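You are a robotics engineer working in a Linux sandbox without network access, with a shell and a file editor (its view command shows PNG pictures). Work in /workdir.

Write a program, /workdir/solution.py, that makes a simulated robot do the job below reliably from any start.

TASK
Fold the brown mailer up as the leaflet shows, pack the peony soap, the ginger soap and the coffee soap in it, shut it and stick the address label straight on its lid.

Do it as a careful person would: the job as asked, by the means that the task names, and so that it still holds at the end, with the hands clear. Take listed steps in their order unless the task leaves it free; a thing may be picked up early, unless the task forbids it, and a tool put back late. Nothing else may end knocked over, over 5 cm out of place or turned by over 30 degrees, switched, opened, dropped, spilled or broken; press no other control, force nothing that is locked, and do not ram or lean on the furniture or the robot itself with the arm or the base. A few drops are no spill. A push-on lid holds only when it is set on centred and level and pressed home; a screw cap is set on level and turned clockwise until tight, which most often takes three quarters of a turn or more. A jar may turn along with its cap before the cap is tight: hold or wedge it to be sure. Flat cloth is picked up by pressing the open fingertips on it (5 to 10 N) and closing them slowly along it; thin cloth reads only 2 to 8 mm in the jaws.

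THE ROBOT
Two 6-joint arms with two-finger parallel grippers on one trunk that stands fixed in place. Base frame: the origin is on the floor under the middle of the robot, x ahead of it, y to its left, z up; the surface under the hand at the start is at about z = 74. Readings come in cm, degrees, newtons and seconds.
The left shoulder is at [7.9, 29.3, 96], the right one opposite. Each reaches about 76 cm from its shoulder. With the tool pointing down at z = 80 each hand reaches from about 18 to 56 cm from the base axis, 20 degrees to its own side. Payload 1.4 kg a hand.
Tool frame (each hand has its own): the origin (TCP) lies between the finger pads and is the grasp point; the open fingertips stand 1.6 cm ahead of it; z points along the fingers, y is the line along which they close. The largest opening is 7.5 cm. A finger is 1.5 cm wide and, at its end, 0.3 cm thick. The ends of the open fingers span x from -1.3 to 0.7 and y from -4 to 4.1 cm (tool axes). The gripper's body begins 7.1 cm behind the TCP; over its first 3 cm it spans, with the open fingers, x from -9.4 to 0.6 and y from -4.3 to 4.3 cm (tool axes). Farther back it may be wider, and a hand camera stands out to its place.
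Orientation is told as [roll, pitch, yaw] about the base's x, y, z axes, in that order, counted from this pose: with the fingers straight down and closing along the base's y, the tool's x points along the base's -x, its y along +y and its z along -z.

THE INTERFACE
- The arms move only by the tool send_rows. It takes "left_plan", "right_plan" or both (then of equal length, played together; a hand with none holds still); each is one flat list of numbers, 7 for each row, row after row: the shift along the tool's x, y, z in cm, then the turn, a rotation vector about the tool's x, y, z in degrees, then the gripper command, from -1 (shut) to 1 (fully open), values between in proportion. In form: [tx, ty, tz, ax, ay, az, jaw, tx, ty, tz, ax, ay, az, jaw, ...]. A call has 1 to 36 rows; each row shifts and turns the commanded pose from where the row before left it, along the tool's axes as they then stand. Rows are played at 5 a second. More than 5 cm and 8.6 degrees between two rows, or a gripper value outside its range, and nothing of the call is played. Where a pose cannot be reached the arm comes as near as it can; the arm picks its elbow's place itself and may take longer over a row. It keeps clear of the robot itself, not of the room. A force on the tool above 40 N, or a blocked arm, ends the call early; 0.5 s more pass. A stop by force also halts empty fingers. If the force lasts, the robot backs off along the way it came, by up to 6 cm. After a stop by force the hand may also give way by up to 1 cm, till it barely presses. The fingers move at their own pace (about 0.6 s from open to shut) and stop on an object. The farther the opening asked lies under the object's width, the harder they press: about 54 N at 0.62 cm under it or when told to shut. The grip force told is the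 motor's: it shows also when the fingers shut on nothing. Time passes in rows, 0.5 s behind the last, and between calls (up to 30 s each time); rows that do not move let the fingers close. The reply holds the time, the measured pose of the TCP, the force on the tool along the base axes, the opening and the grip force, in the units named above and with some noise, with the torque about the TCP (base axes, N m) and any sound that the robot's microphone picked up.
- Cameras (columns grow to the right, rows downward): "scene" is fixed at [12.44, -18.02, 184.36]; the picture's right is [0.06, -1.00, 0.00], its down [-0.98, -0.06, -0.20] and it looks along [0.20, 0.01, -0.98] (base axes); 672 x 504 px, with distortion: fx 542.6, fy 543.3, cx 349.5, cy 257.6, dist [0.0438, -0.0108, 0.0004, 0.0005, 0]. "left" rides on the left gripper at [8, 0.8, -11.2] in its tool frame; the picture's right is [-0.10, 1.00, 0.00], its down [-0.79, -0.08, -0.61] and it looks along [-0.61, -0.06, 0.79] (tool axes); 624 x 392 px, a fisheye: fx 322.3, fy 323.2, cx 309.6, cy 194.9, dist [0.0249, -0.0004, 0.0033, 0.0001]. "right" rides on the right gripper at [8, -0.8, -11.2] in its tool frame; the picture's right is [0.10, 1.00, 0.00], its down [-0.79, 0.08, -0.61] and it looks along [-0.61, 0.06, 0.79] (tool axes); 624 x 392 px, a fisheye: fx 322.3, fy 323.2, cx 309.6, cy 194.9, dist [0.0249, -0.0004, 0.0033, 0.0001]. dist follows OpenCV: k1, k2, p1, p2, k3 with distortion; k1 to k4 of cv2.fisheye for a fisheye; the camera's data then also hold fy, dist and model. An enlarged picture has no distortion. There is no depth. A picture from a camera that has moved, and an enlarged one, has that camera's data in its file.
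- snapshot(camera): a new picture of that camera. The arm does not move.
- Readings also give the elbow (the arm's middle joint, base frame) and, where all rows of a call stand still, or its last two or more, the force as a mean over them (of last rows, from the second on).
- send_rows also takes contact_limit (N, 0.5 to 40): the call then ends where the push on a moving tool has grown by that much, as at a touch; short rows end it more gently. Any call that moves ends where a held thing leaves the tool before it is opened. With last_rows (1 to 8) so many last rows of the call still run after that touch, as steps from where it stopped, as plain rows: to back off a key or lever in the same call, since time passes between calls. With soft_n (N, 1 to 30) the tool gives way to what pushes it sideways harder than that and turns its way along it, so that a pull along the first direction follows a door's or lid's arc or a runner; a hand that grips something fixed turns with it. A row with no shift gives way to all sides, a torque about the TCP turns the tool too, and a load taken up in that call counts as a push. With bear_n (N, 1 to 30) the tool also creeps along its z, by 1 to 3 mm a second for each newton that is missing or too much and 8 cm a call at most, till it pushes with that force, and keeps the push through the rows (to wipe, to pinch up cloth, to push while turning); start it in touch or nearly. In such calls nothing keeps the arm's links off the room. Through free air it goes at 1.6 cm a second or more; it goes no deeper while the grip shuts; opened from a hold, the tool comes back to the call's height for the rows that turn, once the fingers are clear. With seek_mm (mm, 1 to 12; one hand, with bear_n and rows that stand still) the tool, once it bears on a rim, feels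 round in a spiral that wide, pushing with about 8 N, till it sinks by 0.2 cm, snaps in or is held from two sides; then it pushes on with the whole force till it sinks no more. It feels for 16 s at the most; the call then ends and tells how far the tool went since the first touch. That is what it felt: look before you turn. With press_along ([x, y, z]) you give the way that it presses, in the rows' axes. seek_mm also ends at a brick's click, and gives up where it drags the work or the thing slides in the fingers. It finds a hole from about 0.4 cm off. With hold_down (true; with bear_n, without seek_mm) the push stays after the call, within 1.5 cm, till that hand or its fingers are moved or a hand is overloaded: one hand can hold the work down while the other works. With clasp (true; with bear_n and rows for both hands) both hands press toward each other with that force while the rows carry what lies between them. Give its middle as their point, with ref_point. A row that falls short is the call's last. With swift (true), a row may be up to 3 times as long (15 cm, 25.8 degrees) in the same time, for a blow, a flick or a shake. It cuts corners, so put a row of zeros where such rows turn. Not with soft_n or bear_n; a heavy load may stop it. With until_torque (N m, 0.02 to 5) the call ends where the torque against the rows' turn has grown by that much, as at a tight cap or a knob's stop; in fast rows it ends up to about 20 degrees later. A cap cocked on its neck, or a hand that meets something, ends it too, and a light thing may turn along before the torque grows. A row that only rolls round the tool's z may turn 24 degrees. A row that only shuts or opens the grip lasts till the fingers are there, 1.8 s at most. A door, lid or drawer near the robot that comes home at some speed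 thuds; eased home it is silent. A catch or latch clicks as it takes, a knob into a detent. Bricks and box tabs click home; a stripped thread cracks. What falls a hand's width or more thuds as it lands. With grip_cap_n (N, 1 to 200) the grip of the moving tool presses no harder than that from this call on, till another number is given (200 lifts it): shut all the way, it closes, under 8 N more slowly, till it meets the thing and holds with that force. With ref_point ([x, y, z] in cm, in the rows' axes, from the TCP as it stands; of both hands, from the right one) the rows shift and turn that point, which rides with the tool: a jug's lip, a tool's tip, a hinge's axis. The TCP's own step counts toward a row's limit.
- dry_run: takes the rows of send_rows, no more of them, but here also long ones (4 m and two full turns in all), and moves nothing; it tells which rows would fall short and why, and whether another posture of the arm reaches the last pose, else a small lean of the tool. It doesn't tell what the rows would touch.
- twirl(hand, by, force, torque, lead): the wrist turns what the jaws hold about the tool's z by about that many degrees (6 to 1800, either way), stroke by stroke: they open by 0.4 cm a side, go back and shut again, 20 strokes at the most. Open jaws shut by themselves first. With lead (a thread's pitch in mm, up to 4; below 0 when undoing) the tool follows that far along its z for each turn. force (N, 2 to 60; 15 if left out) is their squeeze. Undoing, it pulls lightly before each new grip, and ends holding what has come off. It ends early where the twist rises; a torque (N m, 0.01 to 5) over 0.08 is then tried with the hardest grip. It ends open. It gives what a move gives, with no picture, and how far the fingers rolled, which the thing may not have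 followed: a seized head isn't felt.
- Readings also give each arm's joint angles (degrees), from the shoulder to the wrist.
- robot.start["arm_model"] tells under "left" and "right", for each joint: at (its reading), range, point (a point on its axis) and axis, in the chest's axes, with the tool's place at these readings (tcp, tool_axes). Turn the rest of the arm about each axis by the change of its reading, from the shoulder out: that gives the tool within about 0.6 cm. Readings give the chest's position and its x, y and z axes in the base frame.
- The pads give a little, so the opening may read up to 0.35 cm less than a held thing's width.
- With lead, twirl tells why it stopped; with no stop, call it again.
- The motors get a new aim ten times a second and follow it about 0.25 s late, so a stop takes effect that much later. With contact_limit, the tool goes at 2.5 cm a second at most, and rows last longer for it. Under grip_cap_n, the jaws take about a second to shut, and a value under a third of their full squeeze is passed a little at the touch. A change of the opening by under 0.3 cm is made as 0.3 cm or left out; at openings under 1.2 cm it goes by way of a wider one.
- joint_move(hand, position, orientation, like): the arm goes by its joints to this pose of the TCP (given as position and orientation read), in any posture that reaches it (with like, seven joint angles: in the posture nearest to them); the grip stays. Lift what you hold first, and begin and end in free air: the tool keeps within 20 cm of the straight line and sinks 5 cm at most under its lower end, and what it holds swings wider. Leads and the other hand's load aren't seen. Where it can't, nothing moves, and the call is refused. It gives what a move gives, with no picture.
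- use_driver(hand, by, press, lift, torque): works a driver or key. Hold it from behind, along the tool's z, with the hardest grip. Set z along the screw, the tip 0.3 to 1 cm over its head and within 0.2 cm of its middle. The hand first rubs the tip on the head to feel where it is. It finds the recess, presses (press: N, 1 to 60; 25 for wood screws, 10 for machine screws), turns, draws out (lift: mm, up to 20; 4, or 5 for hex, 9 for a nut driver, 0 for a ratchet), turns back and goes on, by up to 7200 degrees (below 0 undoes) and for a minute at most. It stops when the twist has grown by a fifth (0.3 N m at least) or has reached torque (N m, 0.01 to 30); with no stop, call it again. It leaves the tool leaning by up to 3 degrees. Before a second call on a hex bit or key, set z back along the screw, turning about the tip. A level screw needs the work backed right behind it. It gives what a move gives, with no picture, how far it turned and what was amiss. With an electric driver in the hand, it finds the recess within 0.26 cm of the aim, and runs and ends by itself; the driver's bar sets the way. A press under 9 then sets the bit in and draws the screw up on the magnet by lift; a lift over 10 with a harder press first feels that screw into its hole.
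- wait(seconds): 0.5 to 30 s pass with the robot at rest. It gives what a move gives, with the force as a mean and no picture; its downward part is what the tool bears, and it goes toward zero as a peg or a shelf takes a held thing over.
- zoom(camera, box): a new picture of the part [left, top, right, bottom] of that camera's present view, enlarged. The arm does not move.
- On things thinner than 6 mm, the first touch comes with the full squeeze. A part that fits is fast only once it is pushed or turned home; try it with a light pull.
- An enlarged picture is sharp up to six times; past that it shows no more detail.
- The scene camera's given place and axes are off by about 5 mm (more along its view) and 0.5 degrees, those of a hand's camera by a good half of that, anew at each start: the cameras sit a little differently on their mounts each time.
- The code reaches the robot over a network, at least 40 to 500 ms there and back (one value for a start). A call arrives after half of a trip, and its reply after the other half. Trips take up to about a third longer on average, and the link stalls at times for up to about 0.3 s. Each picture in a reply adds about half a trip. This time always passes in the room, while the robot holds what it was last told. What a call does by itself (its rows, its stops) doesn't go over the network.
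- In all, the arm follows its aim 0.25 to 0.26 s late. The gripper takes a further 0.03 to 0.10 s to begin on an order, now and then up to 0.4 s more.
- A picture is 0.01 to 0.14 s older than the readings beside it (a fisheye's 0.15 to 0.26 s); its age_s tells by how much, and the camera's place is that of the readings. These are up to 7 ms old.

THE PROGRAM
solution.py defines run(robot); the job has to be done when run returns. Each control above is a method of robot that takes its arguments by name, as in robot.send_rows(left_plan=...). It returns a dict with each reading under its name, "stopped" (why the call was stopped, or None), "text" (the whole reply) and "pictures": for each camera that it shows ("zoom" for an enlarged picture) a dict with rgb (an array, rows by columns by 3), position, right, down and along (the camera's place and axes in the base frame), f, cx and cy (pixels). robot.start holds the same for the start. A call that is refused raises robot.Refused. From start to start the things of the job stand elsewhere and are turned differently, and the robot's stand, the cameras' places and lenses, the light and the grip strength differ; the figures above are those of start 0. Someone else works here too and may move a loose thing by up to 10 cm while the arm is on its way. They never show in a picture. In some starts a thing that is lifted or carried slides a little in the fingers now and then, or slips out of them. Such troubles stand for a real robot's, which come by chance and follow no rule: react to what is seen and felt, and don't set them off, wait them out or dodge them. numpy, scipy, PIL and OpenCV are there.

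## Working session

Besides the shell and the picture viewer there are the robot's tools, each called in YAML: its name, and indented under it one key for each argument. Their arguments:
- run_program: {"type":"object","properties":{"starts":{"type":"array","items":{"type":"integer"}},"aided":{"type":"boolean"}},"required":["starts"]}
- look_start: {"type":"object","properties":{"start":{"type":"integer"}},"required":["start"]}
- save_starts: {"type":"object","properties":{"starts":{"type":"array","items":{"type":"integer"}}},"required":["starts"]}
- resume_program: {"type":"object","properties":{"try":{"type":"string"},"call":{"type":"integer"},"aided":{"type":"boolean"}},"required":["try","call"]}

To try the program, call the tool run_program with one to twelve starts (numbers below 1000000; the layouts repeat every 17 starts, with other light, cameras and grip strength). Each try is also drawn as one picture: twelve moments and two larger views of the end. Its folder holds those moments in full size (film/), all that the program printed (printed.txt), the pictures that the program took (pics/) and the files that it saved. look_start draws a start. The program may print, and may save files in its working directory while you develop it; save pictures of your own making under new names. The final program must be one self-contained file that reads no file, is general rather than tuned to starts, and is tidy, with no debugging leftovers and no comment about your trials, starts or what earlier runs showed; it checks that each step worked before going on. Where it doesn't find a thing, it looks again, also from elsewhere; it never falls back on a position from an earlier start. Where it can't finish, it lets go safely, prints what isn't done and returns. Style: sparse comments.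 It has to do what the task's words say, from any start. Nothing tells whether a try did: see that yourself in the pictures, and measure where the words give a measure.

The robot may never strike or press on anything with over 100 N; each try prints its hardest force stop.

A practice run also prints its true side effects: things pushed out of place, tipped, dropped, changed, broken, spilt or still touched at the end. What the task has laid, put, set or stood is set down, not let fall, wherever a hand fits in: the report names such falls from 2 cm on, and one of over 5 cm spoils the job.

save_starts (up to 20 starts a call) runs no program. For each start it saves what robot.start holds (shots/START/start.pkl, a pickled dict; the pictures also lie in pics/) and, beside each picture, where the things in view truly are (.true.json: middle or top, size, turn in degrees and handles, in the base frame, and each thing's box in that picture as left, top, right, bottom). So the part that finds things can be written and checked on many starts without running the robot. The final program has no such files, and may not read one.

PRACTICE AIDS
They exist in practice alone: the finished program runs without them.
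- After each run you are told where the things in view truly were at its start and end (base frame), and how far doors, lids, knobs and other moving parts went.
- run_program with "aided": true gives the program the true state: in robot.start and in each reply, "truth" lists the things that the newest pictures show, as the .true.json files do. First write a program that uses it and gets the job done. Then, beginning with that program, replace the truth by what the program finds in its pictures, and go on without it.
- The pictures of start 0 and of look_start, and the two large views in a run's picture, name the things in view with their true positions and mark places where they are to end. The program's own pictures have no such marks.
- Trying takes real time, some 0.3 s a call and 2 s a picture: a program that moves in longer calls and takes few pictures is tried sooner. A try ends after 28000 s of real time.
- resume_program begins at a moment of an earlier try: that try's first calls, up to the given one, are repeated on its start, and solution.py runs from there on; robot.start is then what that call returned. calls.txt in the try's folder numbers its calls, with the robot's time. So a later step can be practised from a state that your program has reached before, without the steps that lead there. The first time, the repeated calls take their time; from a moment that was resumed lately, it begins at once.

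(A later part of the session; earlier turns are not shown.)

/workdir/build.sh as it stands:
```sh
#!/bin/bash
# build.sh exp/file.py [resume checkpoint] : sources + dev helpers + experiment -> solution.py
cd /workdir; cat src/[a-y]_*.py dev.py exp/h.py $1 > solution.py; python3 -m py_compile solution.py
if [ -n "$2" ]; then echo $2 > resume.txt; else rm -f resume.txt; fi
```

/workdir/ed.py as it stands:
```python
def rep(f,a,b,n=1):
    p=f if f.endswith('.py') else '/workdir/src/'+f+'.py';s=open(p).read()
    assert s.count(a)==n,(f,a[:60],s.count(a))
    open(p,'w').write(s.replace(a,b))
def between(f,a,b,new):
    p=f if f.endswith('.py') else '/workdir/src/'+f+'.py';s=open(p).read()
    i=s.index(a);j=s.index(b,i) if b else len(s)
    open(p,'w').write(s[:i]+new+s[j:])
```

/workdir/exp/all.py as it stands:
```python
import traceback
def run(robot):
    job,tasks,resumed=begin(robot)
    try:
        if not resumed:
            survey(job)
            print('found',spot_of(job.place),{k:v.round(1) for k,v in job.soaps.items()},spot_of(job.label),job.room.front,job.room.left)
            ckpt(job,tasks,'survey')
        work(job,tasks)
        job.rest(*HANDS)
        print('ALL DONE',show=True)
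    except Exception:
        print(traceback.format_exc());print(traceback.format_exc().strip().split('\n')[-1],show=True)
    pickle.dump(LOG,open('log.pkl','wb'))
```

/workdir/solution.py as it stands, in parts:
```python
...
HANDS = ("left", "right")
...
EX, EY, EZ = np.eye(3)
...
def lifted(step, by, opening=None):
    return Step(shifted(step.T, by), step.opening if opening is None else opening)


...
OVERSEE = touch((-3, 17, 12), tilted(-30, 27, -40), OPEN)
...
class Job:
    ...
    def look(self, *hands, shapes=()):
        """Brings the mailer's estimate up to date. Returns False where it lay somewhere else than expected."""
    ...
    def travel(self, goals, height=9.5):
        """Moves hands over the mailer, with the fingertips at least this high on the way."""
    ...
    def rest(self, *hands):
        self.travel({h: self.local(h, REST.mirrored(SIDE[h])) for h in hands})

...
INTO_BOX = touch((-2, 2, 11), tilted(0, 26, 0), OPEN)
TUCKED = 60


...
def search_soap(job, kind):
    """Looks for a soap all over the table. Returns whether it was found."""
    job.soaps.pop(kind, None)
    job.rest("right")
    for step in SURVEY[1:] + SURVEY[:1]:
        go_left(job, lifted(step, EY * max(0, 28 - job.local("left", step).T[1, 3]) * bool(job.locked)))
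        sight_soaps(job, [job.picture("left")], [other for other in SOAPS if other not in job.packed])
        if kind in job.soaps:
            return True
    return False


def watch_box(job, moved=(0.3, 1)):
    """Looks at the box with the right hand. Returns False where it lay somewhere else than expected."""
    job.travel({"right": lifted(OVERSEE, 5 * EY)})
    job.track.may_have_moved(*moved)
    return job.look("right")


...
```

```bash
cd /workdir && cat > /tmp/e.py <<'E'
exec(open('/workdir/ed.py').read())
rep('j_soap','''        job.rest("right")
        job.travel({"left": INTO_BOX})
        if not job.look("left"):
            return
''','''        job.travel({"left": INTO_BOX, "right": WATCH})
        if not job.look(*HANDS):
            return
''')
rep('j_soap','job.travel({"right": lifted(OVERSEE, 5 * EY)})','job.travel({"right": WATCH})')
rep('j_soap','''TUCKED = 60
''','''WATCH = lifted(OVERSEE, 5 * EY)
TUCKED = 60
''')
E
python3 /tmp/e.py; ./build.sh exp/all.py; python3 -c "import ast;ast.parse(open('solution.py').read())"; cp -r src src_1930
```

```text
(no output)
```

run_program:
  starts: [19,24,18,25,26,29,30,33,34,36,39,44]
  aided: true

```text
start 19: the program ran to its end; ended at 1172 s after 479 calls; force stops 0; side effects: none; picture: runs/097_start19/film.png
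truly, at the start (base frame, cm): brown mailer middle [51.0, 20.3, 74.1], turned 159.0 degrees; peony soap middle [29.4, 47.1, 75.0], turned 10.0 degrees; brown mailer inside top [50.9, 19.9, 74.3], turned 159.0 degrees; ginger soap middle [42.0, 44.5, 75.0], turned -93.0 degrees; coffee soap middle [52.7, 40.6, 75.0], turned 83.0 degrees; address label middle [38.8, -21.5, 81.6], turned -90.0 degrees; brown mailer right lid wing middle [32.9, 7.6, 74.1], turned to 0.0 degrees (shut 90.0, open 0.0); brown mailer right inner wall middle [30.8, 28.2, 74.1], turned to 0.0 degrees (shut 90.0, open 0.0); brown mailer right wall top middle [34.3, 26.9, 74.1], turned to 0.0 degrees (shut 90.0, open 0.0); brown mailer right back ear middle [35.4, 16.6, 74.1], turned to 0.0 degrees (shut 90.0, open 0.0); brown mailer tuck flap middle [41.1, -5.0, 74.1], turned to -0.0 degrees (shut 90.0, open 0.0); brown mailer lid middle [44.3, 3.1, 74.1], turned to -0.0 degrees (shut 90.0, open 0.0); brown mailer right outer wall middle [37.7, 25.5, 74.1], turned to -0.0 degrees (shut 90.0, open 0.0); brown mailer right front ear middle [42.1, 33.6, 74.1], turned to -0.0 degrees (shut 90.0, open 0.0); brown mailer back wall middle [47.6, 11.6, 74.1], turned to -0.0 degrees (shut 90.0, open 0.0); label feeder middle [44.1, -21.5, 77.7], turned -90.0 degrees
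truly, at the end (base frame, cm): address label middle [36.1, 4.6, 80.9], turned -88.0 degrees; mould pipe middle [34.0, -45.0, 79.5], turned 0.0 degrees; foot bung middle [34.0, -35.5, 75.7], turned -90.0 degrees; mould pipe middle [43.5, -45.0, 79.5], turned 0.0 degrees; foot bung middle [43.5, -35.5, 75.7], turned -90.0 degrees; brown mailer left wall top middle [35.2, 16.3, 81.0], turned to 83.3 degrees (shut 90.0, open 0.0); label feeder middle [44.1, -21.5, 77.7], turned -90.0 degrees; brown mailer left outer wall middle [35.2, 16.6, 77.6], turned to 89.6 degrees (shut 90.0, open 0.0); brown mailer left inner wall middle [35.2, 15.9, 77.7], turned to 96.0 degrees (shut 90.0, open 0.0); mould pipe middle [53.0, -45.0, 79.5], turned 0.0 degrees; foot bung middle [53.0, -35.5, 75.7], turned -90.0 degrees; brown mailer lid middle [35.7, 5.8, 80.7], turned to 91.4 degrees (shut 90.0, open 0.0); pull knob middle [31.5, -60.0, 75.1], turned 0.0 degrees; brown mailer right wall top middle [36.1, -4.7, 81.0], turned to 88.0 degrees (shut 90.0, open 0.0); brown mailer front wall middle [29.7, 5.5, 77.5], turned to 89.4 degrees (shut 90.0, open 0.0); brown mailer tuck flap middle [30.0, 5.5, 77.4], turned to 88.2 degrees (shut 90.0, open 0.0)
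truly, parts that move: brown mailer right lid wing turns from 90 (shut) to 0 (open) degrees: 0 at the start, -2.1 to 172 on the way, 103.1 at the end; brown mailer right inner wall turns from 90 (shut) to 0 (open) degrees: 0 at the start, 0 to 125.8 on the way, 91.4 at the end; brown mailer right wall top turns from 90 (shut) to 0 (open) degrees: 0 at the start, -0.7 to 89.8 on the way, 88 at the end; brown mailer right back ear turns from 90 (shut) to 0 (open) degrees: 0 at the start, -0.1 to 172 on the way, 89.5 at the end; brown mailer tuck flap turns from 90 (shut) to 0 (open) degrees: -0 at the start, -0 to 114.7 on the way, 88.2 at the end; brown mailer lid turns from 90 (shut) to 0 (open) degrees: -0 at the start, -2 to 91.5 on the way, 91.4 at the end; brown mailer right outer wall turns from 90 (shut) to 0 (open) degrees: -0 at the start, -0.1 to 90.4 on the way, 89.6 at the end; brown mailer right front ear turns from 90 (shut) to 0 (open) degrees: -0 at the start, -76.2 to 172 on the way, 89.5 at the end
ALL DONE

start 24: the program ran to its end; ended at 992 s after 454 calls; force stops 0; side effects: none; picture: runs/097_start24/film.png
truly, at the start (base frame, cm): brown mailer middle [41.6, 1.4, 74.1], turned -86.0 degrees; peony soap middle [32.1, 31.6, 75.0], turned -152.0 degrees; brown mailer inside top [42.0, 1.4, 74.3], turned -86.0 degrees; ginger soap middle [64.1, 34.7, 75.0], turned 90.0 degrees; coffee soap middle [45.1, 31.7, 75.0], turned -13.0 degrees; address label middle [32.9, -31.5, 81.6], turned -106.0 degrees; brown mailer front wall middle [32.3, 0.7, 74.1], turned to 0.0 degrees (shut 90.0, open 0.0); brown mailer right front ear middle [33.4, -12.4, 74.1], turned to -0.0 degrees (shut 90.0, open 0.0); brown mailer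 left inner wall middle [40.0, 23.0, 74.1], turned to 0.0 degrees (shut 90.0, open 0.0); brown mailer left wall top middle [40.2, 19.3, 74.1], turned to 0.0 degrees (shut 90.0, open 0.0); brown mailer left front ear middle [31.5, 13.8, 74.1], turned to -0.0 degrees (shut 90.0, open 0.0); brown mailer left outer wall middle [40.5, 15.6, 74.1], turned to -0.0 degrees (shut 90.0, open 0.0); brown mailer right outer wall middle [42.6, -12.8, 74.1], turned to -0.0 degrees (shut 90.0, open 0.0); brown mailer right wall top middle [42.9, -16.5, 74.1], turned to 0.0 degrees (shut 90.0, open 0.0); brown mailer left back ear middle [49.7, 15.2, 74.1], turned to 0.0 degrees (shut 90.0, open 0.0); brown mailer right inner wall middle [43.2, -20.2, 74.1], turned to 0.0 degrees (shut 90.0, open 0.0)
truly, at the end (base frame, cm): address label middle [38.0, -2.4, 80.9], turned -94.0 degrees; label feeder middle [38.0, -32.9, 77.7], turned -105.0 degrees; foot bung middle [34.0, -45.5, 75.7], turned -90.0 degrees; foot bung middle [43.5, -45.5, 75.7], turned -90.0 degrees; mould pipe middle [34.0, -55.0, 79.5], turned 0.0 degrees; brown mailer right wall top middle [37.2, -11.2, 81.0], turned to 88.3 degrees (shut 90.0, open 0.0); mould pipe middle [43.5, -55.0, 79.5], turned 0.0 degrees; brown mailer left wall top middle [38.0, 9.8, 81.0], turned to 87.7 degrees (shut 90.0, open 0.0); brown mailer right outer wall middle [37.2, -11.5, 77.6], turned to 89.6 degrees (shut 90.0, open 0.0); brown mailer right lid wing middle [37.4, -9.8, 78.2], turned to 103.1 degrees (shut 90.0, open 0.0); brown mailer left outer wall middle [38.1, 10.2, 77.6], turned to 89.6 degrees (shut 90.0, open 0.0); foot bung middle [53.0, -45.5, 75.7], turned -90.0 degrees; brown mailer left inner wall middle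 [38.0, 9.4, 77.6], turned to 91.6 degrees (shut 90.0, open 0.0); mould pipe middle [53.0, -55.0, 79.5], turned 0.0 degrees; brown mailer lid middle [37.7, -0.7, 80.7], turned to 91.4 degrees (shut 90.0, open 0.0); brown mailer front wall middle [31.7, -0.4, 77.5], turned to 89.4 degrees (shut 90.0, open 0.0)
truly, parts that move: brown mailer front wall turns from 90 (shut) to 0 (open) degrees: 0 at the start, 0 to 161.6 on the way, 89.4 at the end; brown mailer right front ear turns from 90 (shut) to 0 (open) degrees: -0 at the start, -78.4 to 172 on the way, 89.5 at the end; brown mailer left inner wall turns from 90 (shut) to 0 (open) degrees: 0 at the start, 0 to 122.4 on the way, 91.6 at the end; brown mailer left wall top turns from 90 (shut) to 0 (open) degrees: 0 at the start, -0.6 to 90.9 on the way, 87.7 at the end; brown mailer left front ear turns from 90 (shut) to 0 (open) degrees: -0 at the start, -78.4 to 172 on the way, 89.5 at the end; brown mailer left outer wall turns from 90 (shut) to 0 (open) degrees: -0 at the start, -0.1 to 90.7 on the way, 89.6 at the end; brown mailer right outer wall turns from 90 (shut) to 0 (open) degrees: -0 at the start, -0.1 to 90.5 on the way, 89.6 at the end; brown mailer right wall top turns from 90 (shut) to 0 (open) degrees: 0 at the start, -0.6 to 90.5 on the way, 88.3 at the end
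ALL DONE

start 18: the program ran to its end; ended at 869 s after 408 calls; force stops 0; side effects: none; picture: runs/097_start18/film.png
truly, at the start (base frame, cm): brown mailer middle [46.1, -0.1, 74.1], turned -91.0 degrees; peony soap middle [30.3, 29.5, 75.0], turned -85.0 degrees; brown mailer inside top [46.5, -0.2, 74.3], turned -91.0 degrees; ginger soap middle [38.9, 29.1, 75.0], turned -59.0 degrees; coffee soap middle [65.8, 25.4, 75.0], turned 155.0 degrees; address label middle [48.2, -31.2, 81.6], turned -115.0 degrees; brown mailer front wall middle [36.8, -0.1, 74.1], turned to 0.0 degrees (shut 90.0, open 0.0); brown mailer right front ear middle [36.8, -13.2, 74.1], turned to -0.0 degrees (shut 90.0, open 0.0); brown mailer left front ear middle [37.0, 13.1, 74.1], turned to -0.0 degrees (shut 90.0, open 0.0); brown mailer left inner wall middle [46.3, 21.5, 74.1], turned to 0.0 degrees (shut 90.0, open 0.0); brown mailer left wall top middle [46.2, 17.8, 74.1], turned to 0.0 degrees (shut 90.0, open 0.0); brown mailer right outer wall middle [45.9, -14.4, 74.1], turned to -0.0 degrees (shut 90.0, open 0.0); brown mailer left outer wall middle [46.2, 14.1, 74.1], turned to -0.0 degrees (shut 90.0, open 0.0); brown mailer right wall top middle [45.9, -18.1, 74.1], turned to 0.0 degrees (shut 90.0, open 0.0); brown mailer right inner wall middle [45.9, -21.8, 74.1], turned to 0.0 degrees (shut 90.0, open 0.0); brown mailer left back ear middle [55.4, 12.9, 74.1], turned to 0.0 degrees (shut 90.0, open 0.0)
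truly, at the end (base frame, cm): address label middle [37.4, -2.5, 80.9], turned -93.0 degrees; foot bung middle [34.0, -50.5, 75.7], turned -90.0 degrees; brown mailer right wall top middle [37.2, -11.8, 81.0], turned to 88.2 degrees (shut 90.0, open 0.0); label feeder middle [53.0, -33.4, 77.7], turned -115.0 degrees; foot bung middle [43.5, -50.5, 75.7], turned -90.0 degrees; brown mailer right outer wall middle [37.2, -12.1, 77.6], turned to 89.6 degrees (shut 90.0, open 0.0); brown mailer left wall top middle [37.6, 9.3, 81.0], turned to 89.4 degrees (shut 90.0, open 0.0); brown mailer right lid wing middle [37.4, -10.4, 78.2], turned to 103.2 degrees (shut 90.0, open 0.0); mould pipe middle [34.0, -60.0, 79.5], turned 0.0 degrees; brown mailer left outer wall middle [37.6, 9.6, 77.6], turned to 89.6 degrees (shut 90.0, open 0.0); brown mailer left inner wall middle [37.6, 8.9, 77.6], turned to 89.9 degrees (shut 90.0, open 0.0); mould pipe middle [43.5, -60.0, 79.5], turned 0.0 degrees; foot bung middle [53.0, -50.5, 75.7], turned -90.0 degrees; brown mailer lid middle [37.5, -1.2, 80.7], turned to 91.5 degrees (shut 90.0, open 0.0); mould pipe middle [53.0, -60.0, 79.5], turned 0.0 degrees; brown mailer front wall middle [31.5, -1.1, 77.5], turned to 89.4 degrees (shut 90.0, open 0.0)
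truly, parts that move: brown mailer front wall turns from 90 (shut) to 0 (open) degrees: 0 at the start, 0 to 161.1 on the way, 89.4 at the end; brown mailer right front ear turns from 90 (shut) to 0 (open) degrees: -0 at the start, -76.8 to 172 on the way, 89.5 at the end; brown mailer left front ear turns from 90 (shut) to 0 (open) degrees: -0 at the start, -76.8 to 172 on the way, 89.5 at the end; brown mailer left inner wall turns from 90 (shut) to 0 (open) degrees: 0 at the start, 0 to 122.2 on the way, 89.9 at the end; brown mailer left wall top turns from 90 (shut) to 0 (open) degrees: 0 at the start, -0.5 to 92.8 on the way, 89.4 at the end; brown mailer right outer wall turns from 90 (shut) to 0 (open) degrees: -0 at the start, -0.1 to 90.4 on the way, 89.6 at the end; brown mailer left outer wall turns from 90 (shut) to 0 (open) degrees: -0 at the start, -0.1 to 90.7 on the way, 89.6 at the end; brown mailer right wall top turns from 90 (shut) to 0 (open) degrees: 0 at the start, -0.8 to 90.3 on the way, 88.2 at the end
ALL DONE

start 25: the program ran to its end; ended at 925 s after 381 calls; force stops 0; side effects: none; picture: runs/097_start25/film.png
truly, at the start (base frame, cm): brown mailer middle [39.4, 5.7, 74.1], turned -99.0 degrees; peony soap middle [44.2, 40.5, 75.0], turned 66.0 degrees; brown mailer inside top [39.8, 5.6, 74.3], turned -99.0 degrees; ginger soap middle [57.9, 41.8, 75.0], turned -166.0 degrees; coffee soap middle [57.9, 31.6, 75.0], turned -27.0 degrees; address label middle [44.3, -26.5, 81.6], turned -109.0 degrees; brown mailer right front ear middle [28.2, -5.7, 74.1], turned to -0.0 degrees (shut 90.0, open 0.0); brown mailer right outer wall middle [37.1, -8.3, 74.1], turned to -0.0 degrees (shut 90.0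, open 0.0); brown mailer right wall top middle [36.4, -12.0, 74.1], turned to 0.0 degrees (shut 90.0, open 0.0); brown mailer right inner wall middle [35.8, -15.7, 74.1], turned to 0.0 degrees (shut 90.0, open 0.0); brown mailer front wall middle [30.3, 7.2, 74.1], turned to -0.0 degrees (shut 90.0, open 0.0); brown mailer right back ear middle [46.3, -8.8, 74.1], turned to 0.0 degrees (shut 90.0, open 0.0); brown mailer back wall middle [48.6, 4.2, 74.1], turned to -0.0 degrees (shut 90.0, open 0.0); brown mailer left front ear middle [32.5, 20.2, 74.1], turned to -0.0 degrees (shut 90.0, open 0.0); brown mailer right lid wing middle [55.6, -9.4, 74.1], turned to 0.0 degrees (shut 90.0, open 0.0); label feeder middle [49.3, -28.3, 77.7], turned -109.0 degrees
truly, at the end (base frame, cm): brown mailer middle [38.3, 1.8, 74.1], turned -89.0 degrees; address label middle [38.5, 0.9, 80.9], turned -91.0 degrees; foot bung middle [39.0, -40.5, 75.7], turned -90.0 degrees; mould pipe middle [39.0, -50.0, 79.5], turned 0.0 degrees; label feeder middle [49.3, -28.3, 77.7], turned -109.0 degrees; foot bung middle [48.5, -40.5, 75.7], turned -90.0 degrees; brown mailer left wall top middle [38.2, 12.3, 81.0], turned to 88.9 degrees (shut 90.0, open 0.0); mould pipe middle [48.5, -50.0, 79.5], turned 0.0 degrees; brown mailer left outer wall middle [38.2, 12.6, 77.6], turned to 89.6 degrees (shut 90.0, open 0.0); brown mailer left inner wall middle [38.2, 11.9, 77.6], turned to 90.5 degrees (shut 90.0, open 0.0); brown mailer right wall top middle [38.4, -8.7, 81.0], turned to 90.2 degrees (shut 90.0, open 0.0); brown mailer right outer wall middle [38.4, -9.1, 77.6], turned to 89.6 degrees (shut 90.0, open 0.0); brown mailer right lid wing middle [38.6, -7.3, 78.2], turned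 to 103.1 degrees (shut 90.0, open 0.0); foot bung middle [58.0, -40.5, 75.7], turned -90.0 degrees; mould pipe middle [58.0, -50.0, 79.5], turned 0.0 degrees; brown mailer lid middle [38.4, 1.8, 80.7], turned to 91.5 degrees (shut 90.0, open 0.0)
truly, parts that move: brown mailer right front ear turns from 90 (shut) to 0 (open) degrees: -0 at the start, -77.7 to 172 on the way, 89.5 at the end; brown mailer right outer wall turns from 90 (shut) to 0 (open) degrees: -0 at the start, -0.1 to 90.4 on the way, 89.6 at the end; brown mailer right wall top turns from 90 (shut) to 0 (open) degrees: 0 at the start, -0.7 to 91.6 on the way, 90.2 at the end; brown mailer right inner wall turns from 90 (shut) to 0 (open) degrees: 0 at the start, 0 to 126.5 on the way, 89.2 at the end; brown mailer front wall turns from 90 (shut) to 0 (open) degrees: -0 at the start, -0 to 161.4 on the way, 89.4 at the end; brown mailer right back ear turns from 90 (shut) to 0 (open) degrees: 0 at the start, -0.1 to 172 on the way, 89.6 at the end; brown mailer back wall turns from 90 (shut) to 0 (open) degrees: -0 at the start, -0.1 to 91.1 on the way, 90.8 at the end; brown mailer left front ear turns from 90 (shut) to 0 (open) degrees: -0 at the start, -77.7 to 172 on the way, 89.5 at the end
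ALL DONE

start 26: the program ran to its end; ended at 967 s after 423 calls; force stops 0; side effects: none; picture: runs/097_start26/film.png
truly, at the start (base frame, cm): brown mailer middle [30.9, 1.0, 74.1], turned -87.0 degrees; peony soap middle [27.5, 32.4, 75.0], turned -133.0 degrees; brown mailer inside top [31.3, 1.0, 74.3], turned -87.0 degrees; ginger soap middle [39.4, 35.6, 75.0], turned -137.0 degrees; coffee soap middle [51.0, 26.0, 75.0], turned 31.0 degrees; address label middle [43.1, -24.7, 81.6], turned -127.0 degrees; brown mailer front wall middle [21.6, 0.6, 74.1], turned to -0.0 degrees (shut 90.0, open 0.0); brown mailer left inner wall middle [29.8, 22.7, 74.1], turned to 0.0 degrees (shut 90.0, open 0.0); brown mailer right front ear middle [22.3, -12.5, 74.1], turned to -0.0 degrees (shut 90.0, open 0.0); brown mailer right outer wall middle [31.5, -13.2, 74.1], turned to -0.0 degrees (shut 90.0, open 0.0); brown mailer left wall top middle [30.0, 19.0, 74.1], turned to 0.0 degrees (shut 90.0, open 0.0); brown mailer back wall middle [40.2, 1.5, 74.1], turned to -0.0 degrees (shut 90.0, open 0.0); brown mailer left outer wall middle [30.2, 15.3, 74.1], turned to -0.0 degrees (shut 90.0, open 0.0); brown mailer right wall top middle [31.7, -16.9, 74.1], turned to 0.0 degrees (shut 90.0, open 0.0); brown mailer right back ear middle [40.6, -11.7, 74.1], turned to 0.0 degrees (shut 90.0, open 0.0); brown mailer left front ear middle [21.1, 13.7, 74.1], turned to -0.0 degrees (shut 90.0, open 0.0)
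truly, at the end (base frame, cm): address label middle [36.0, 1.0, 80.9], turned -92.0 degrees; foot bung middle [29.0, -45.5, 75.7], turned -90.0 degrees; foot bung middle [38.5, -45.5, 75.7], turned -90.0 degrees; label feeder middle [47.3, -27.9, 77.7], turned -127.0 degrees; brown mailer left wall top middle [36.0, 12.2, 81.0], turned to 88.9 degrees (shut 90.0, open 0.0); mould pipe middle [29.0, -55.0, 79.5], turned 0.0 degrees; mould pipe middle [38.5, -55.0, 79.5], turned 0.0 degrees; foot bung middle [48.0, -45.5, 75.7], turned -90.0 degrees; brown mailer left outer wall middle [36.0, 12.6, 77.6], turned to 89.6 degrees (shut 90.0, open 0.0); brown mailer left inner wall middle [36.0, 11.9, 77.6], turned to 90.5 degrees (shut 90.0, open 0.0); brown mailer right wall top middle [35.8, -8.8, 81.0], turned to 88.2 degrees (shut 90.0, open 0.0); mould pipe middle [48.0, -55.0, 79.5], turned 0.0 degrees; brown mailer right outer wall middle [35.8, -9.1, 77.6], turned to 89.6 degrees (shut 90.0, open 0.0); brown mailer right inner wall middle [35.8, -8.4, 77.6], turned to 91.2 degrees (shut 90.0, open 0.0); brown mailer lid middle [36.0, 1.7, 80.7], turned to 91.5 degrees (shut 90.0, open 0.0); leaflet middle [67.9, -37.5, 87.3], turned -90.0 degrees
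truly, parts that move: brown mailer front wall turns from 90 (shut) to 0 (open) degrees: -0 at the start, -0 to 160.8 on the way, 89.4 at the end; brown mailer left inner wall turns from 90 (shut) to 0 (open) degrees: 0 at the start, 0 to 122.2 on the way, 90.5 at the end; brown mailer right front ear turns from 90 (shut) to 0 (open) degrees: -0 at the start, -75.1 to 172 on the way, 89.5 at the end; brown mailer right outer wall turns from 90 (shut) to 0 (open) degrees: -0 at the start, -0.1 to 90.4 on the way, 89.6 at the end; brown mailer left wall top turns from 90 (shut) to 0 (open) degrees: 0 at the start, -0.5 to 92 on the way, 88.9 at the end; brown mailer back wall turns from 90 (shut) to 0 (open) degrees: -0 at the start, -0.1 to 91.1 on the way, 90.8 at the end; brown mailer left outer wall turns from 90 (shut) to 0 (open) degrees: -0 at the start, -0.1 to 90.6 on the way, 89.6 at the end; brown mailer right wall top turns from 90 (shut) to 0 (open) degrees: 0 at the start, -0.6 to 90.1 on the way, 88.2 at the end
ALL DONE

start 29: the program ran to its end; ended at 980 s after 466 calls; force stops 1, the hardest at 40 N; side effects: none; picture: runs/097_start29/film.png
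truly, at the start (base frame, cm): brown mailer middle [38.4, 1.1, 74.1], turned -108.0 degrees; peony soap middle [57.4, 18.6, 75.0], turned -162.0 degrees; brown mailer inside top [38.8, 1.0, 74.3], turned -108.0 degrees; ginger soap middle [27.5, 31.8, 75.0], turned -122.0 degrees; coffee soap middle [41.7, 30.3, 75.0], turned 89.0 degrees; address label middle [38.3, -39.4, 81.6], turned -68.0 degrees; foot bung middle [38.5, -50.5, 75.7], turned -90.0 degrees; mould pipe middle [38.5, -60.0, 79.5], turned 0.0 degrees; foot bung middle [29.0, -50.5, 75.7], turned -90.0 degrees; mould pipe middle [29.0, -60.0, 79.5], turned 0.0 degrees; label feeder middle [43.2, -37.3, 77.7], turned -68.0 degrees; foot bung middle [48.0, -50.5, 75.7], turned -90.0 degrees; mould pipe middle [48.0, -60.0, 79.5], turned 0.0 degrees; leaflet middle [64.4, -42.1, 87.3], turned -86.0 degrees; brown mailer right inner wall middle [31.8, -19.5, 74.1], turned to 0.0 degrees (shut 90.0, open 0.0); pull knob middle [26.5, -75.0, 75.1], turned 0.0 degrees
truly, at the end (base frame, cm): address label middle [36.6, -3.6, 80.9], turned -84.0 degrees; label feeder middle [43.3, -37.7, 77.7], turned -65.0 degrees; foot bung middle [29.0, -50.5, 75.7], turned -90.0 degrees; foot bung middle [38.5, -50.5, 75.7], turned -90.0 degrees; brown mailer right wall top middle [36.8, -12.2, 81.0], turned to 89.3 degrees (shut 90.0, open 0.0); brown mailer right outer wall middle [36.8, -12.5, 77.6], turned to 89.6 degrees (shut 90.0, open 0.0); foot bung middle [48.0, -50.5, 75.7], turned -90.0 degrees; brown mailer right lid wing middle [36.7, -10.8, 78.2], turned to 103.1 degrees (shut 90.0, open 0.0); brown mailer left wall top middle [33.9, 8.7, 80.9], turned to 90.5 degrees (shut 90.0, open 0.0);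 mould pipe middle [29.0, -60.0, 79.5], turned 0.0 degrees; mould pipe middle [38.5, -60.0, 79.5], turned 0.0 degrees; brown mailer left outer wall middle [33.9, 9.0, 77.6], turned to 89.6 degrees (shut 90.0, open 0.0); brown mailer left inner wall middle [34.0, 8.3, 77.6], turned to 88.9 degrees (shut 90.0, open 0.0); mould pipe middle [48.0, -60.0, 79.5], turned 0.0 degrees; leaflet middle [65.4, -42.2, 87.3], turned -88.0 degrees; brown mailer lid middle [35.4, -1.7, 80.7], turned to 91.4 degrees (shut 90.0, open 0.0)
truly, parts that move: brown mailer right inner wall turns from 90 (shut) to 0 (open) degrees: 0 at the start, 0 to 120.6 on the way, 90.1 at the end; brown mailer right wall top turns from 90 (shut) to 0 (open) degrees: 0 at the start, -0.9 to 91.6 on the way, 89.3 at the end; brown mailer left front ear turns from 90 (shut) to 0 (open) degrees: -0 at the start, -77.4 to 172 on the way, 89.5 at the end; brown mailer right outer wall turns from 90 (shut) to 0 (open) degrees: -0 at the start, -0.1 to 90.4 on the way, 89.6 at the end; brown mailer right front ear turns from 90 (shut) to 0 (open) degrees: -0 at the start, -77.4 to 172 on the way, 89.5 at the end; brown mailer right back ear turns from 90 (shut) to 0 (open) degrees: 0 at the start, 0 to 172 on the way, 89.5 at the end; brown mailer left outer wall turns from 90 (shut) to 0 (open) degrees: -0 at the start, -0.1 to 91.4 on the way, 89.6 at the end; brown mailer left wall top turns from 90 (shut) to 0 (open) degrees: 0 at the start, -0.7 to 93 on the way, 90.5 at the end
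ALL DONE

start 30: the program ran to its end; ended at 1002 s after 447 calls; force stops 0; side effects: none; picture: runs/097_start30/film.png
truly, at the start (base frame, cm): brown mailer middle [42.4, 3.3, 74.1], turned -75.0 degrees; peony soap middle [66.4, 29.5, 75.0], turned 13.0 degrees; brown mailer inside top [42.8, 3.4, 74.3], turned -75.0 degrees; ginger soap middle [53.5, 40.2, 75.0], turned 91.0 degrees; coffee soap middle [34.2, 31.4, 75.0], turned -123.0 degrees; address label middle [50.8, -28.0, 81.6], turned -70.0 degrees; brown mailer right front ear middle [37.0, -11.8, 74.1], turned to 0.0 degrees (shut 90.0, open 0.0); brown mailer front wall middle [33.5, 0.9, 74.1], turned to 0.0 degrees (shut 90.0, open 0.0); brown mailer right outer wall middle [46.1, -10.5, 74.1], turned to 0.0 degrees (shut 90.0, open 0.0); brown mailer right wall top middle [47.1, -14.1, 74.2], turned to 0.0 degrees (shut 90.0, open 0.0); brown mailer right inner wall middle [48.1, -17.6, 74.2], turned to 0.0 degrees (shut 90.0, open 0.0); brown mailer left front ear middle [30.2, 13.6, 74.2], turned to -0.0 degrees (shut 90.0, open 0.0); brown mailer right back ear middle [54.7, -7.0, 74.1], turned to 0.0 degrees (shut 90.0, open 0.0); brown mailer back wall middle [51.4, 5.7, 74.1], turned to -0.0 degrees (shut 90.0, open 0.0); brown mailer left outer wall middle [38.7, 17.1, 74.1], turned to -0.0 degrees (shut 90.0, open 0.0); label feeder middle [55.8, -26.2, 77.7], turned -70.0 degrees
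truly, at the end (base frame, cm): brown mailer inside top [40.0, 2.0, 74.3], turned -93.0 degrees; address label middle [39.5, 0.9, 80.9], turned -94.0 degrees; foot bung middle [39.0, -40.5, 75.7], turned -90.0 degrees; mould pipe middle [39.0, -50.0, 79.5], turned 0.0 degrees; foot bung middle [48.5, -40.5, 75.7], turned -90.0 degrees; brown mailer left wall top middle [40.2, 12.5, 81.0], turned to 87.1 degrees (shut 90.0, open 0.0); mould pipe middle [48.5, -50.0, 79.5], turned 0.0 degrees; brown mailer left outer wall middle [40.2, 12.8, 77.6], turned to 89.6 degrees (shut 90.0, open 0.0); brown mailer left inner wall middle [40.2, 12.1, 77.6], turned to 92.3 degrees (shut 90.0, open 0.0); brown mailer right wall top middle [39.0, -8.5, 81.0], turned to 88.6 degrees (shut 90.0, open 0.0); label feeder middle [55.9, -26.4, 77.7], turned -69.0 degrees; brown mailer right outer wall middle [39.0, -8.8, 77.6], turned to 89.6 degrees (shut 90.0, open 0.0); foot bung middle [58.0, -40.5, 75.7], turned -90.0 degrees; brown mailer right lid wing middle [39.3, -7.1, 78.2], turned to 103.1 degrees (shut 90.0, open 0.0); mould pipe middle [58.0, -50.0, 79.5], turned 0.0 degrees; brown mailer lid middle [39.7, 2.0, 80.7], turned to 91.5 degrees (shut 90.0, open 0.0)
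truly, parts that move: brown mailer right front ear turns from 90 (shut) to 0 (open) degrees: 0 at the start, -78.5 to 172 on the way, 89.8 at the end; brown mailer front wall turns from 90 (shut) to 0 (open) degrees: 0 at the start, 0 to 161.6 on the way, 89.4 at the end; brown mailer right outer wall turns from 90 (shut) to 0 (open) degrees: 0 at the start, -0.1 to 90.4 on the way, 89.6 at the end; brown mailer right wall top turns from 90 (shut) to 0 (open) degrees: 0 at the start, -0.4 to 90.4 on the way, 88.6 at the end; brown mailer right inner wall turns from 90 (shut) to 0 (open) degrees: 0 at the start, 0 to 123.7 on the way, 90.7 at the end; brown mailer left front ear turns from 90 (shut) to 0 (open) degrees: -0 at the start, -78.5 to 172 on the way, 89.7 at the end; brown mailer right back ear turns from 90 (shut) to 0 (open) degrees: 0 at the start, 0 to 172 on the way, 90 at the end; brown mailer back wall turns from 90 (shut) to 0 (open) degrees: -0 at the start, -0.1 to 91.1 on the way, 90.8 at the end
ALL DONE

start 33: the program ran to its end; ended at 1054 s after 442 calls; force stops 0; side effects: none; picture: runs/097_start33/film.png
truly, at the start (base frame, cm): brown mailer middle [30.5, -0.2, 74.1], turned -80.0 degrees; peony soap middle [24.8, 36.3, 75.0], turned 98.0 degrees; brown mailer inside top [30.9, -0.2, 74.3], turned -80.0 degrees; ginger soap middle [34.5, 35.4, 75.0], turned 77.0 degrees; coffee soap middle [53.5, 26.9, 75.0], turned 57.0 degrees; address label middle [43.5, -31.3, 81.6], turned -95.0 degrees; brown mailer front wall middle [21.3, -1.8, 74.1], turned to 0.0 degrees (shut 90.0, open 0.0); brown mailer left inner wall middle [26.8, 21.1, 74.1], turned to 0.0 degrees (shut 90.0, open 0.0); brown mailer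 right front ear middle [23.7, -14.7, 74.1], turned to -0.0 degrees (shut 90.0, open 0.0); brown mailer back wall middle [39.7, 1.4, 74.1], turned to -0.0 degrees (shut 90.0, open 0.0); brown mailer right outer wall middle [32.9, -14.3, 74.1], turned to -0.0 degrees (shut 90.0, open 0.0); brown mailer left wall top middle [27.4, 17.5, 74.1], turned to 0.0 degrees (shut 90.0, open 0.0); brown mailer left front ear middle [19.2, 11.2, 74.1], turned to -0.0 degrees (shut 90.0, open 0.0); brown mailer left outer wall middle [28.1, 13.8, 74.1], turned to -0.0 degrees (shut 90.0, open 0.0); brown mailer right wall top middle [33.5, -17.9, 74.1], turned to 0.0 degrees (shut 90.0, open 0.0); brown mailer right back ear middle [41.7, -11.6, 74.1], turned to 0.0 degrees (shut 90.0, open 0.0)
truly, at the end (base frame, cm): brown mailer middle [37.8, 0.5, 74.1], turned -92.0 degrees; address label middle [37.8, -0.7, 80.9], turned -93.0 degrees; foot bung middle [29.0, -45.5, 75.7], turned -90.0 degrees; foot bung middle [38.5, -45.5, 75.7], turned -90.0 degrees; label feeder middle [48.8, -31.8, 77.7], turned -94.0 degrees; mould pipe middle [29.0, -55.0, 79.5], turned 0.0 degrees; mould pipe middle [38.5, -55.0, 79.5], turned 0.0 degrees; foot bung middle [48.0, -45.5, 75.7], turned -90.0 degrees; brown mailer left wall top middle [38.2, 11.1, 81.0], turned to 87.3 degrees (shut 90.0, open 0.0); brown mailer right wall top middle [37.4, -10.0, 81.0], turned to 89.0 degrees (shut 90.0, open 0.0); brown mailer left outer wall middle [38.2, 11.4, 77.6], turned to 89.6 degrees (shut 90.0, open 0.0); mould pipe middle [48.0, -55.0, 79.5], turned 0.0 degrees; brown mailer left inner wall middle [38.1, 10.7, 77.6], turned to 92.1 degrees (shut 90.0, open 0.0); brown mailer right outer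 wall middle [37.4, -10.3, 77.6], turned to 89.6 degrees (shut 90.0, open 0.0); brown mailer right lid wing middle [37.6, -8.6, 78.2], turned to 103.2 degrees (shut 90.0, open 0.0); leaflet middle [67.9, -37.5, 87.3], turned -90.0 degrees
truly, parts that move: brown mailer front wall turns from 90 (shut) to 0 (open) degrees: 0 at the start, 0 to 161.4 on the way, 89.4 at the end; brown mailer left inner wall turns from 90 (shut) to 0 (open) degrees: 0 at the start, 0 to 122.3 on the way, 92.1 at the end; brown mailer right front ear turns from 90 (shut) to 0 (open) degrees: -0 at the start, -77.8 to 172 on the way, 89.5 at the end; brown mailer back wall turns from 90 (shut) to 0 (open) degrees: -0 at the start, -0.1 to 91.1 on the way, 90.8 at the end; brown mailer right outer wall turns from 90 (shut) to 0 (open) degrees: -0 at the start, -0.1 to 90.4 on the way, 89.6 at the end; brown mailer left wall top turns from 90 (shut) to 0 (open) degrees: 0 at the start, -0.8 to 90.1 on the way, 87.3 at the end; brown mailer left front ear turns from 90 (shut) to 0 (open) degrees: -0 at the start, -77.8 to 172 on the way, 89.5 at the end; brown mailer left outer wall turns from 90 (shut) to 0 (open) degrees: -0 at the start, -0.1 to 90.4 on the way, 89.6 at the end
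ALL DONE

start 34: the program ran to its end; ended at 992 s after 443 calls; force stops 0; side effects: none; picture: runs/097_start34/film.png
truly, at the start (base frame, cm): brown mailer middle [45.0, -3.6, 74.1], turned -120.0 degrees; peony soap middle [26.4, 17.3, 75.0], turned 1.0 degrees; brown mailer inside top [45.4, -3.8, 74.3], turned -120.0 degrees; ginger soap middle [38.5, 25.2, 75.0], turned -83.0 degrees; coffee soap middle [50.2, 24.1, 75.0], turned 161.0 degrees; address label middle [28.6, -42.6, 81.6], turned -104.0 degrees; brown mailer right front ear middle [30.5, -10.3, 74.1], turned to -0.0 degrees (shut 90.0, open 0.0); brown mailer right outer wall middle [37.8, -15.9, 74.1], turned to -0.0 degrees (shut 90.0, open 0.0); brown mailer right wall top middle [35.9, -19.1, 74.1], turned to 0.0 degrees (shut 90.0, open 0.0); brown mailer right inner wall middle [34.0, -22.3, 74.1], turned to 0.0 degrees (shut 90.0, open 0.0); brown mailer front wall middle [37.0, 1.1, 74.1], turned to 0.0 degrees (shut 90.0, open 0.0); brown mailer right back ear middle [46.3, -19.6, 74.1], turned to 0.0 degrees (shut 90.0, open 0.0); brown mailer back wall middle [53.1, -8.3, 74.1], turned to -0.0 degrees (shut 90.0, open 0.0); brown mailer right lid wing middle [54.7, -23.5, 74.1], turned to 0.0 degrees (shut 90.0, open 0.0); brown mailer left front ear middle [43.8, 12.4, 74.1], turned to -0.0 degrees (shut 90.0, open 0.0); label feeder middle [33.7, -43.9, 77.7], turned -104.0 degrees
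truly, at the end (base frame, cm): brown mailer middle [40.3, 2.1, 74.1], turned -96.0 degrees; address label middle [40.5, 1.4, 80.9], turned -96.0 degrees; label feeder middle [33.7, -43.9, 77.7], turned -104.0 degrees; brown mailer left wall top middle [41.5, 12.6, 81.0], turned to 89.9 degrees (shut 90.0, open 0.0); brown mailer left outer wall middle [41.5, 12.9, 77.6], turned to 89.6 degrees (shut 90.0, open 0.0); foot bung middle [29.0, -55.5, 75.7], turned -90.0 degrees; foot bung middle [38.5, -55.5, 75.7], turned -90.0 degrees; brown mailer left inner wall middle [41.5, 12.2, 77.6], turned to 89.5 degrees (shut 90.0, open 0.0); brown mailer right wall top middle [39.2, -8.4, 81.0], turned to 89.4 degrees (shut 90.0, open 0.0); brown mailer right outer wall middle [39.1, -8.7, 77.6], turned to 89.6 degrees (shut 90.0, open 0.0); foot bung middle [48.0, -55.5, 75.7], turned -90.0 degrees; mould pipe middle [29.0, -65.0, 79.5], turned 0.0 degrees; mould pipe middle [38.5, -65.0, 79.5], turned 0.0 degrees; brown mailer lid middle [40.4, 2.1, 80.7], turned to 91.5 degrees (shut 90.0, open 0.0); brown mailer front wall middle [34.4, 2.8, 77.5], turned to 89.4 degrees (shut 90.0, open 0.0); brown mailer tuck flap middle [34.7, 2.7, 77.4], turned to 88.2 degrees (shut 90.0, open 0.0)
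truly, parts that move: brown mailer right front ear turns from 90 (shut) to 0 (open) degrees: -0 at the start, -78.9 to 172 on the way, 89.5 at the end; brown mailer right outer wall turns from 90 (shut) to 0 (open) degrees: -0 at the start, -0.1 to 90.4 on the way, 89.6 at the end; brown mailer right wall top turns from 90 (shut) to 0 (open) degrees: 0 at the start, -0.7 to 91.8 on the way, 89.4 at the end; brown mailer right inner wall turns from 90 (shut) to 0 (open) degrees: 0 at the start, 0 to 126 on the way, 90 at the end; brown mailer front wall turns from 90 (shut) to 0 (open) degrees: 0 at the start, 0 to 161.9 on the way, 89.4 at the end; brown mailer right back ear turns from 90 (shut) to 0 (open) degrees: 0 at the start, 0 to 172 on the way, 89.5 at the end; brown mailer back wall turns from 90 (shut) to 0 (open) degrees: -0 at the start, -0.1 to 91.1 on the way, 90.9 at the end; brown mailer right lid wing turns from 90 (shut) to 0 (open) degrees: 0 at the start, -1.4 to 172 on the way, 103 at the end
ALL DONE

start 36: the program ran to its end; ended at 1082 s after 489 calls; force stops 0; side effects: none; picture: runs/097_start36/film.png
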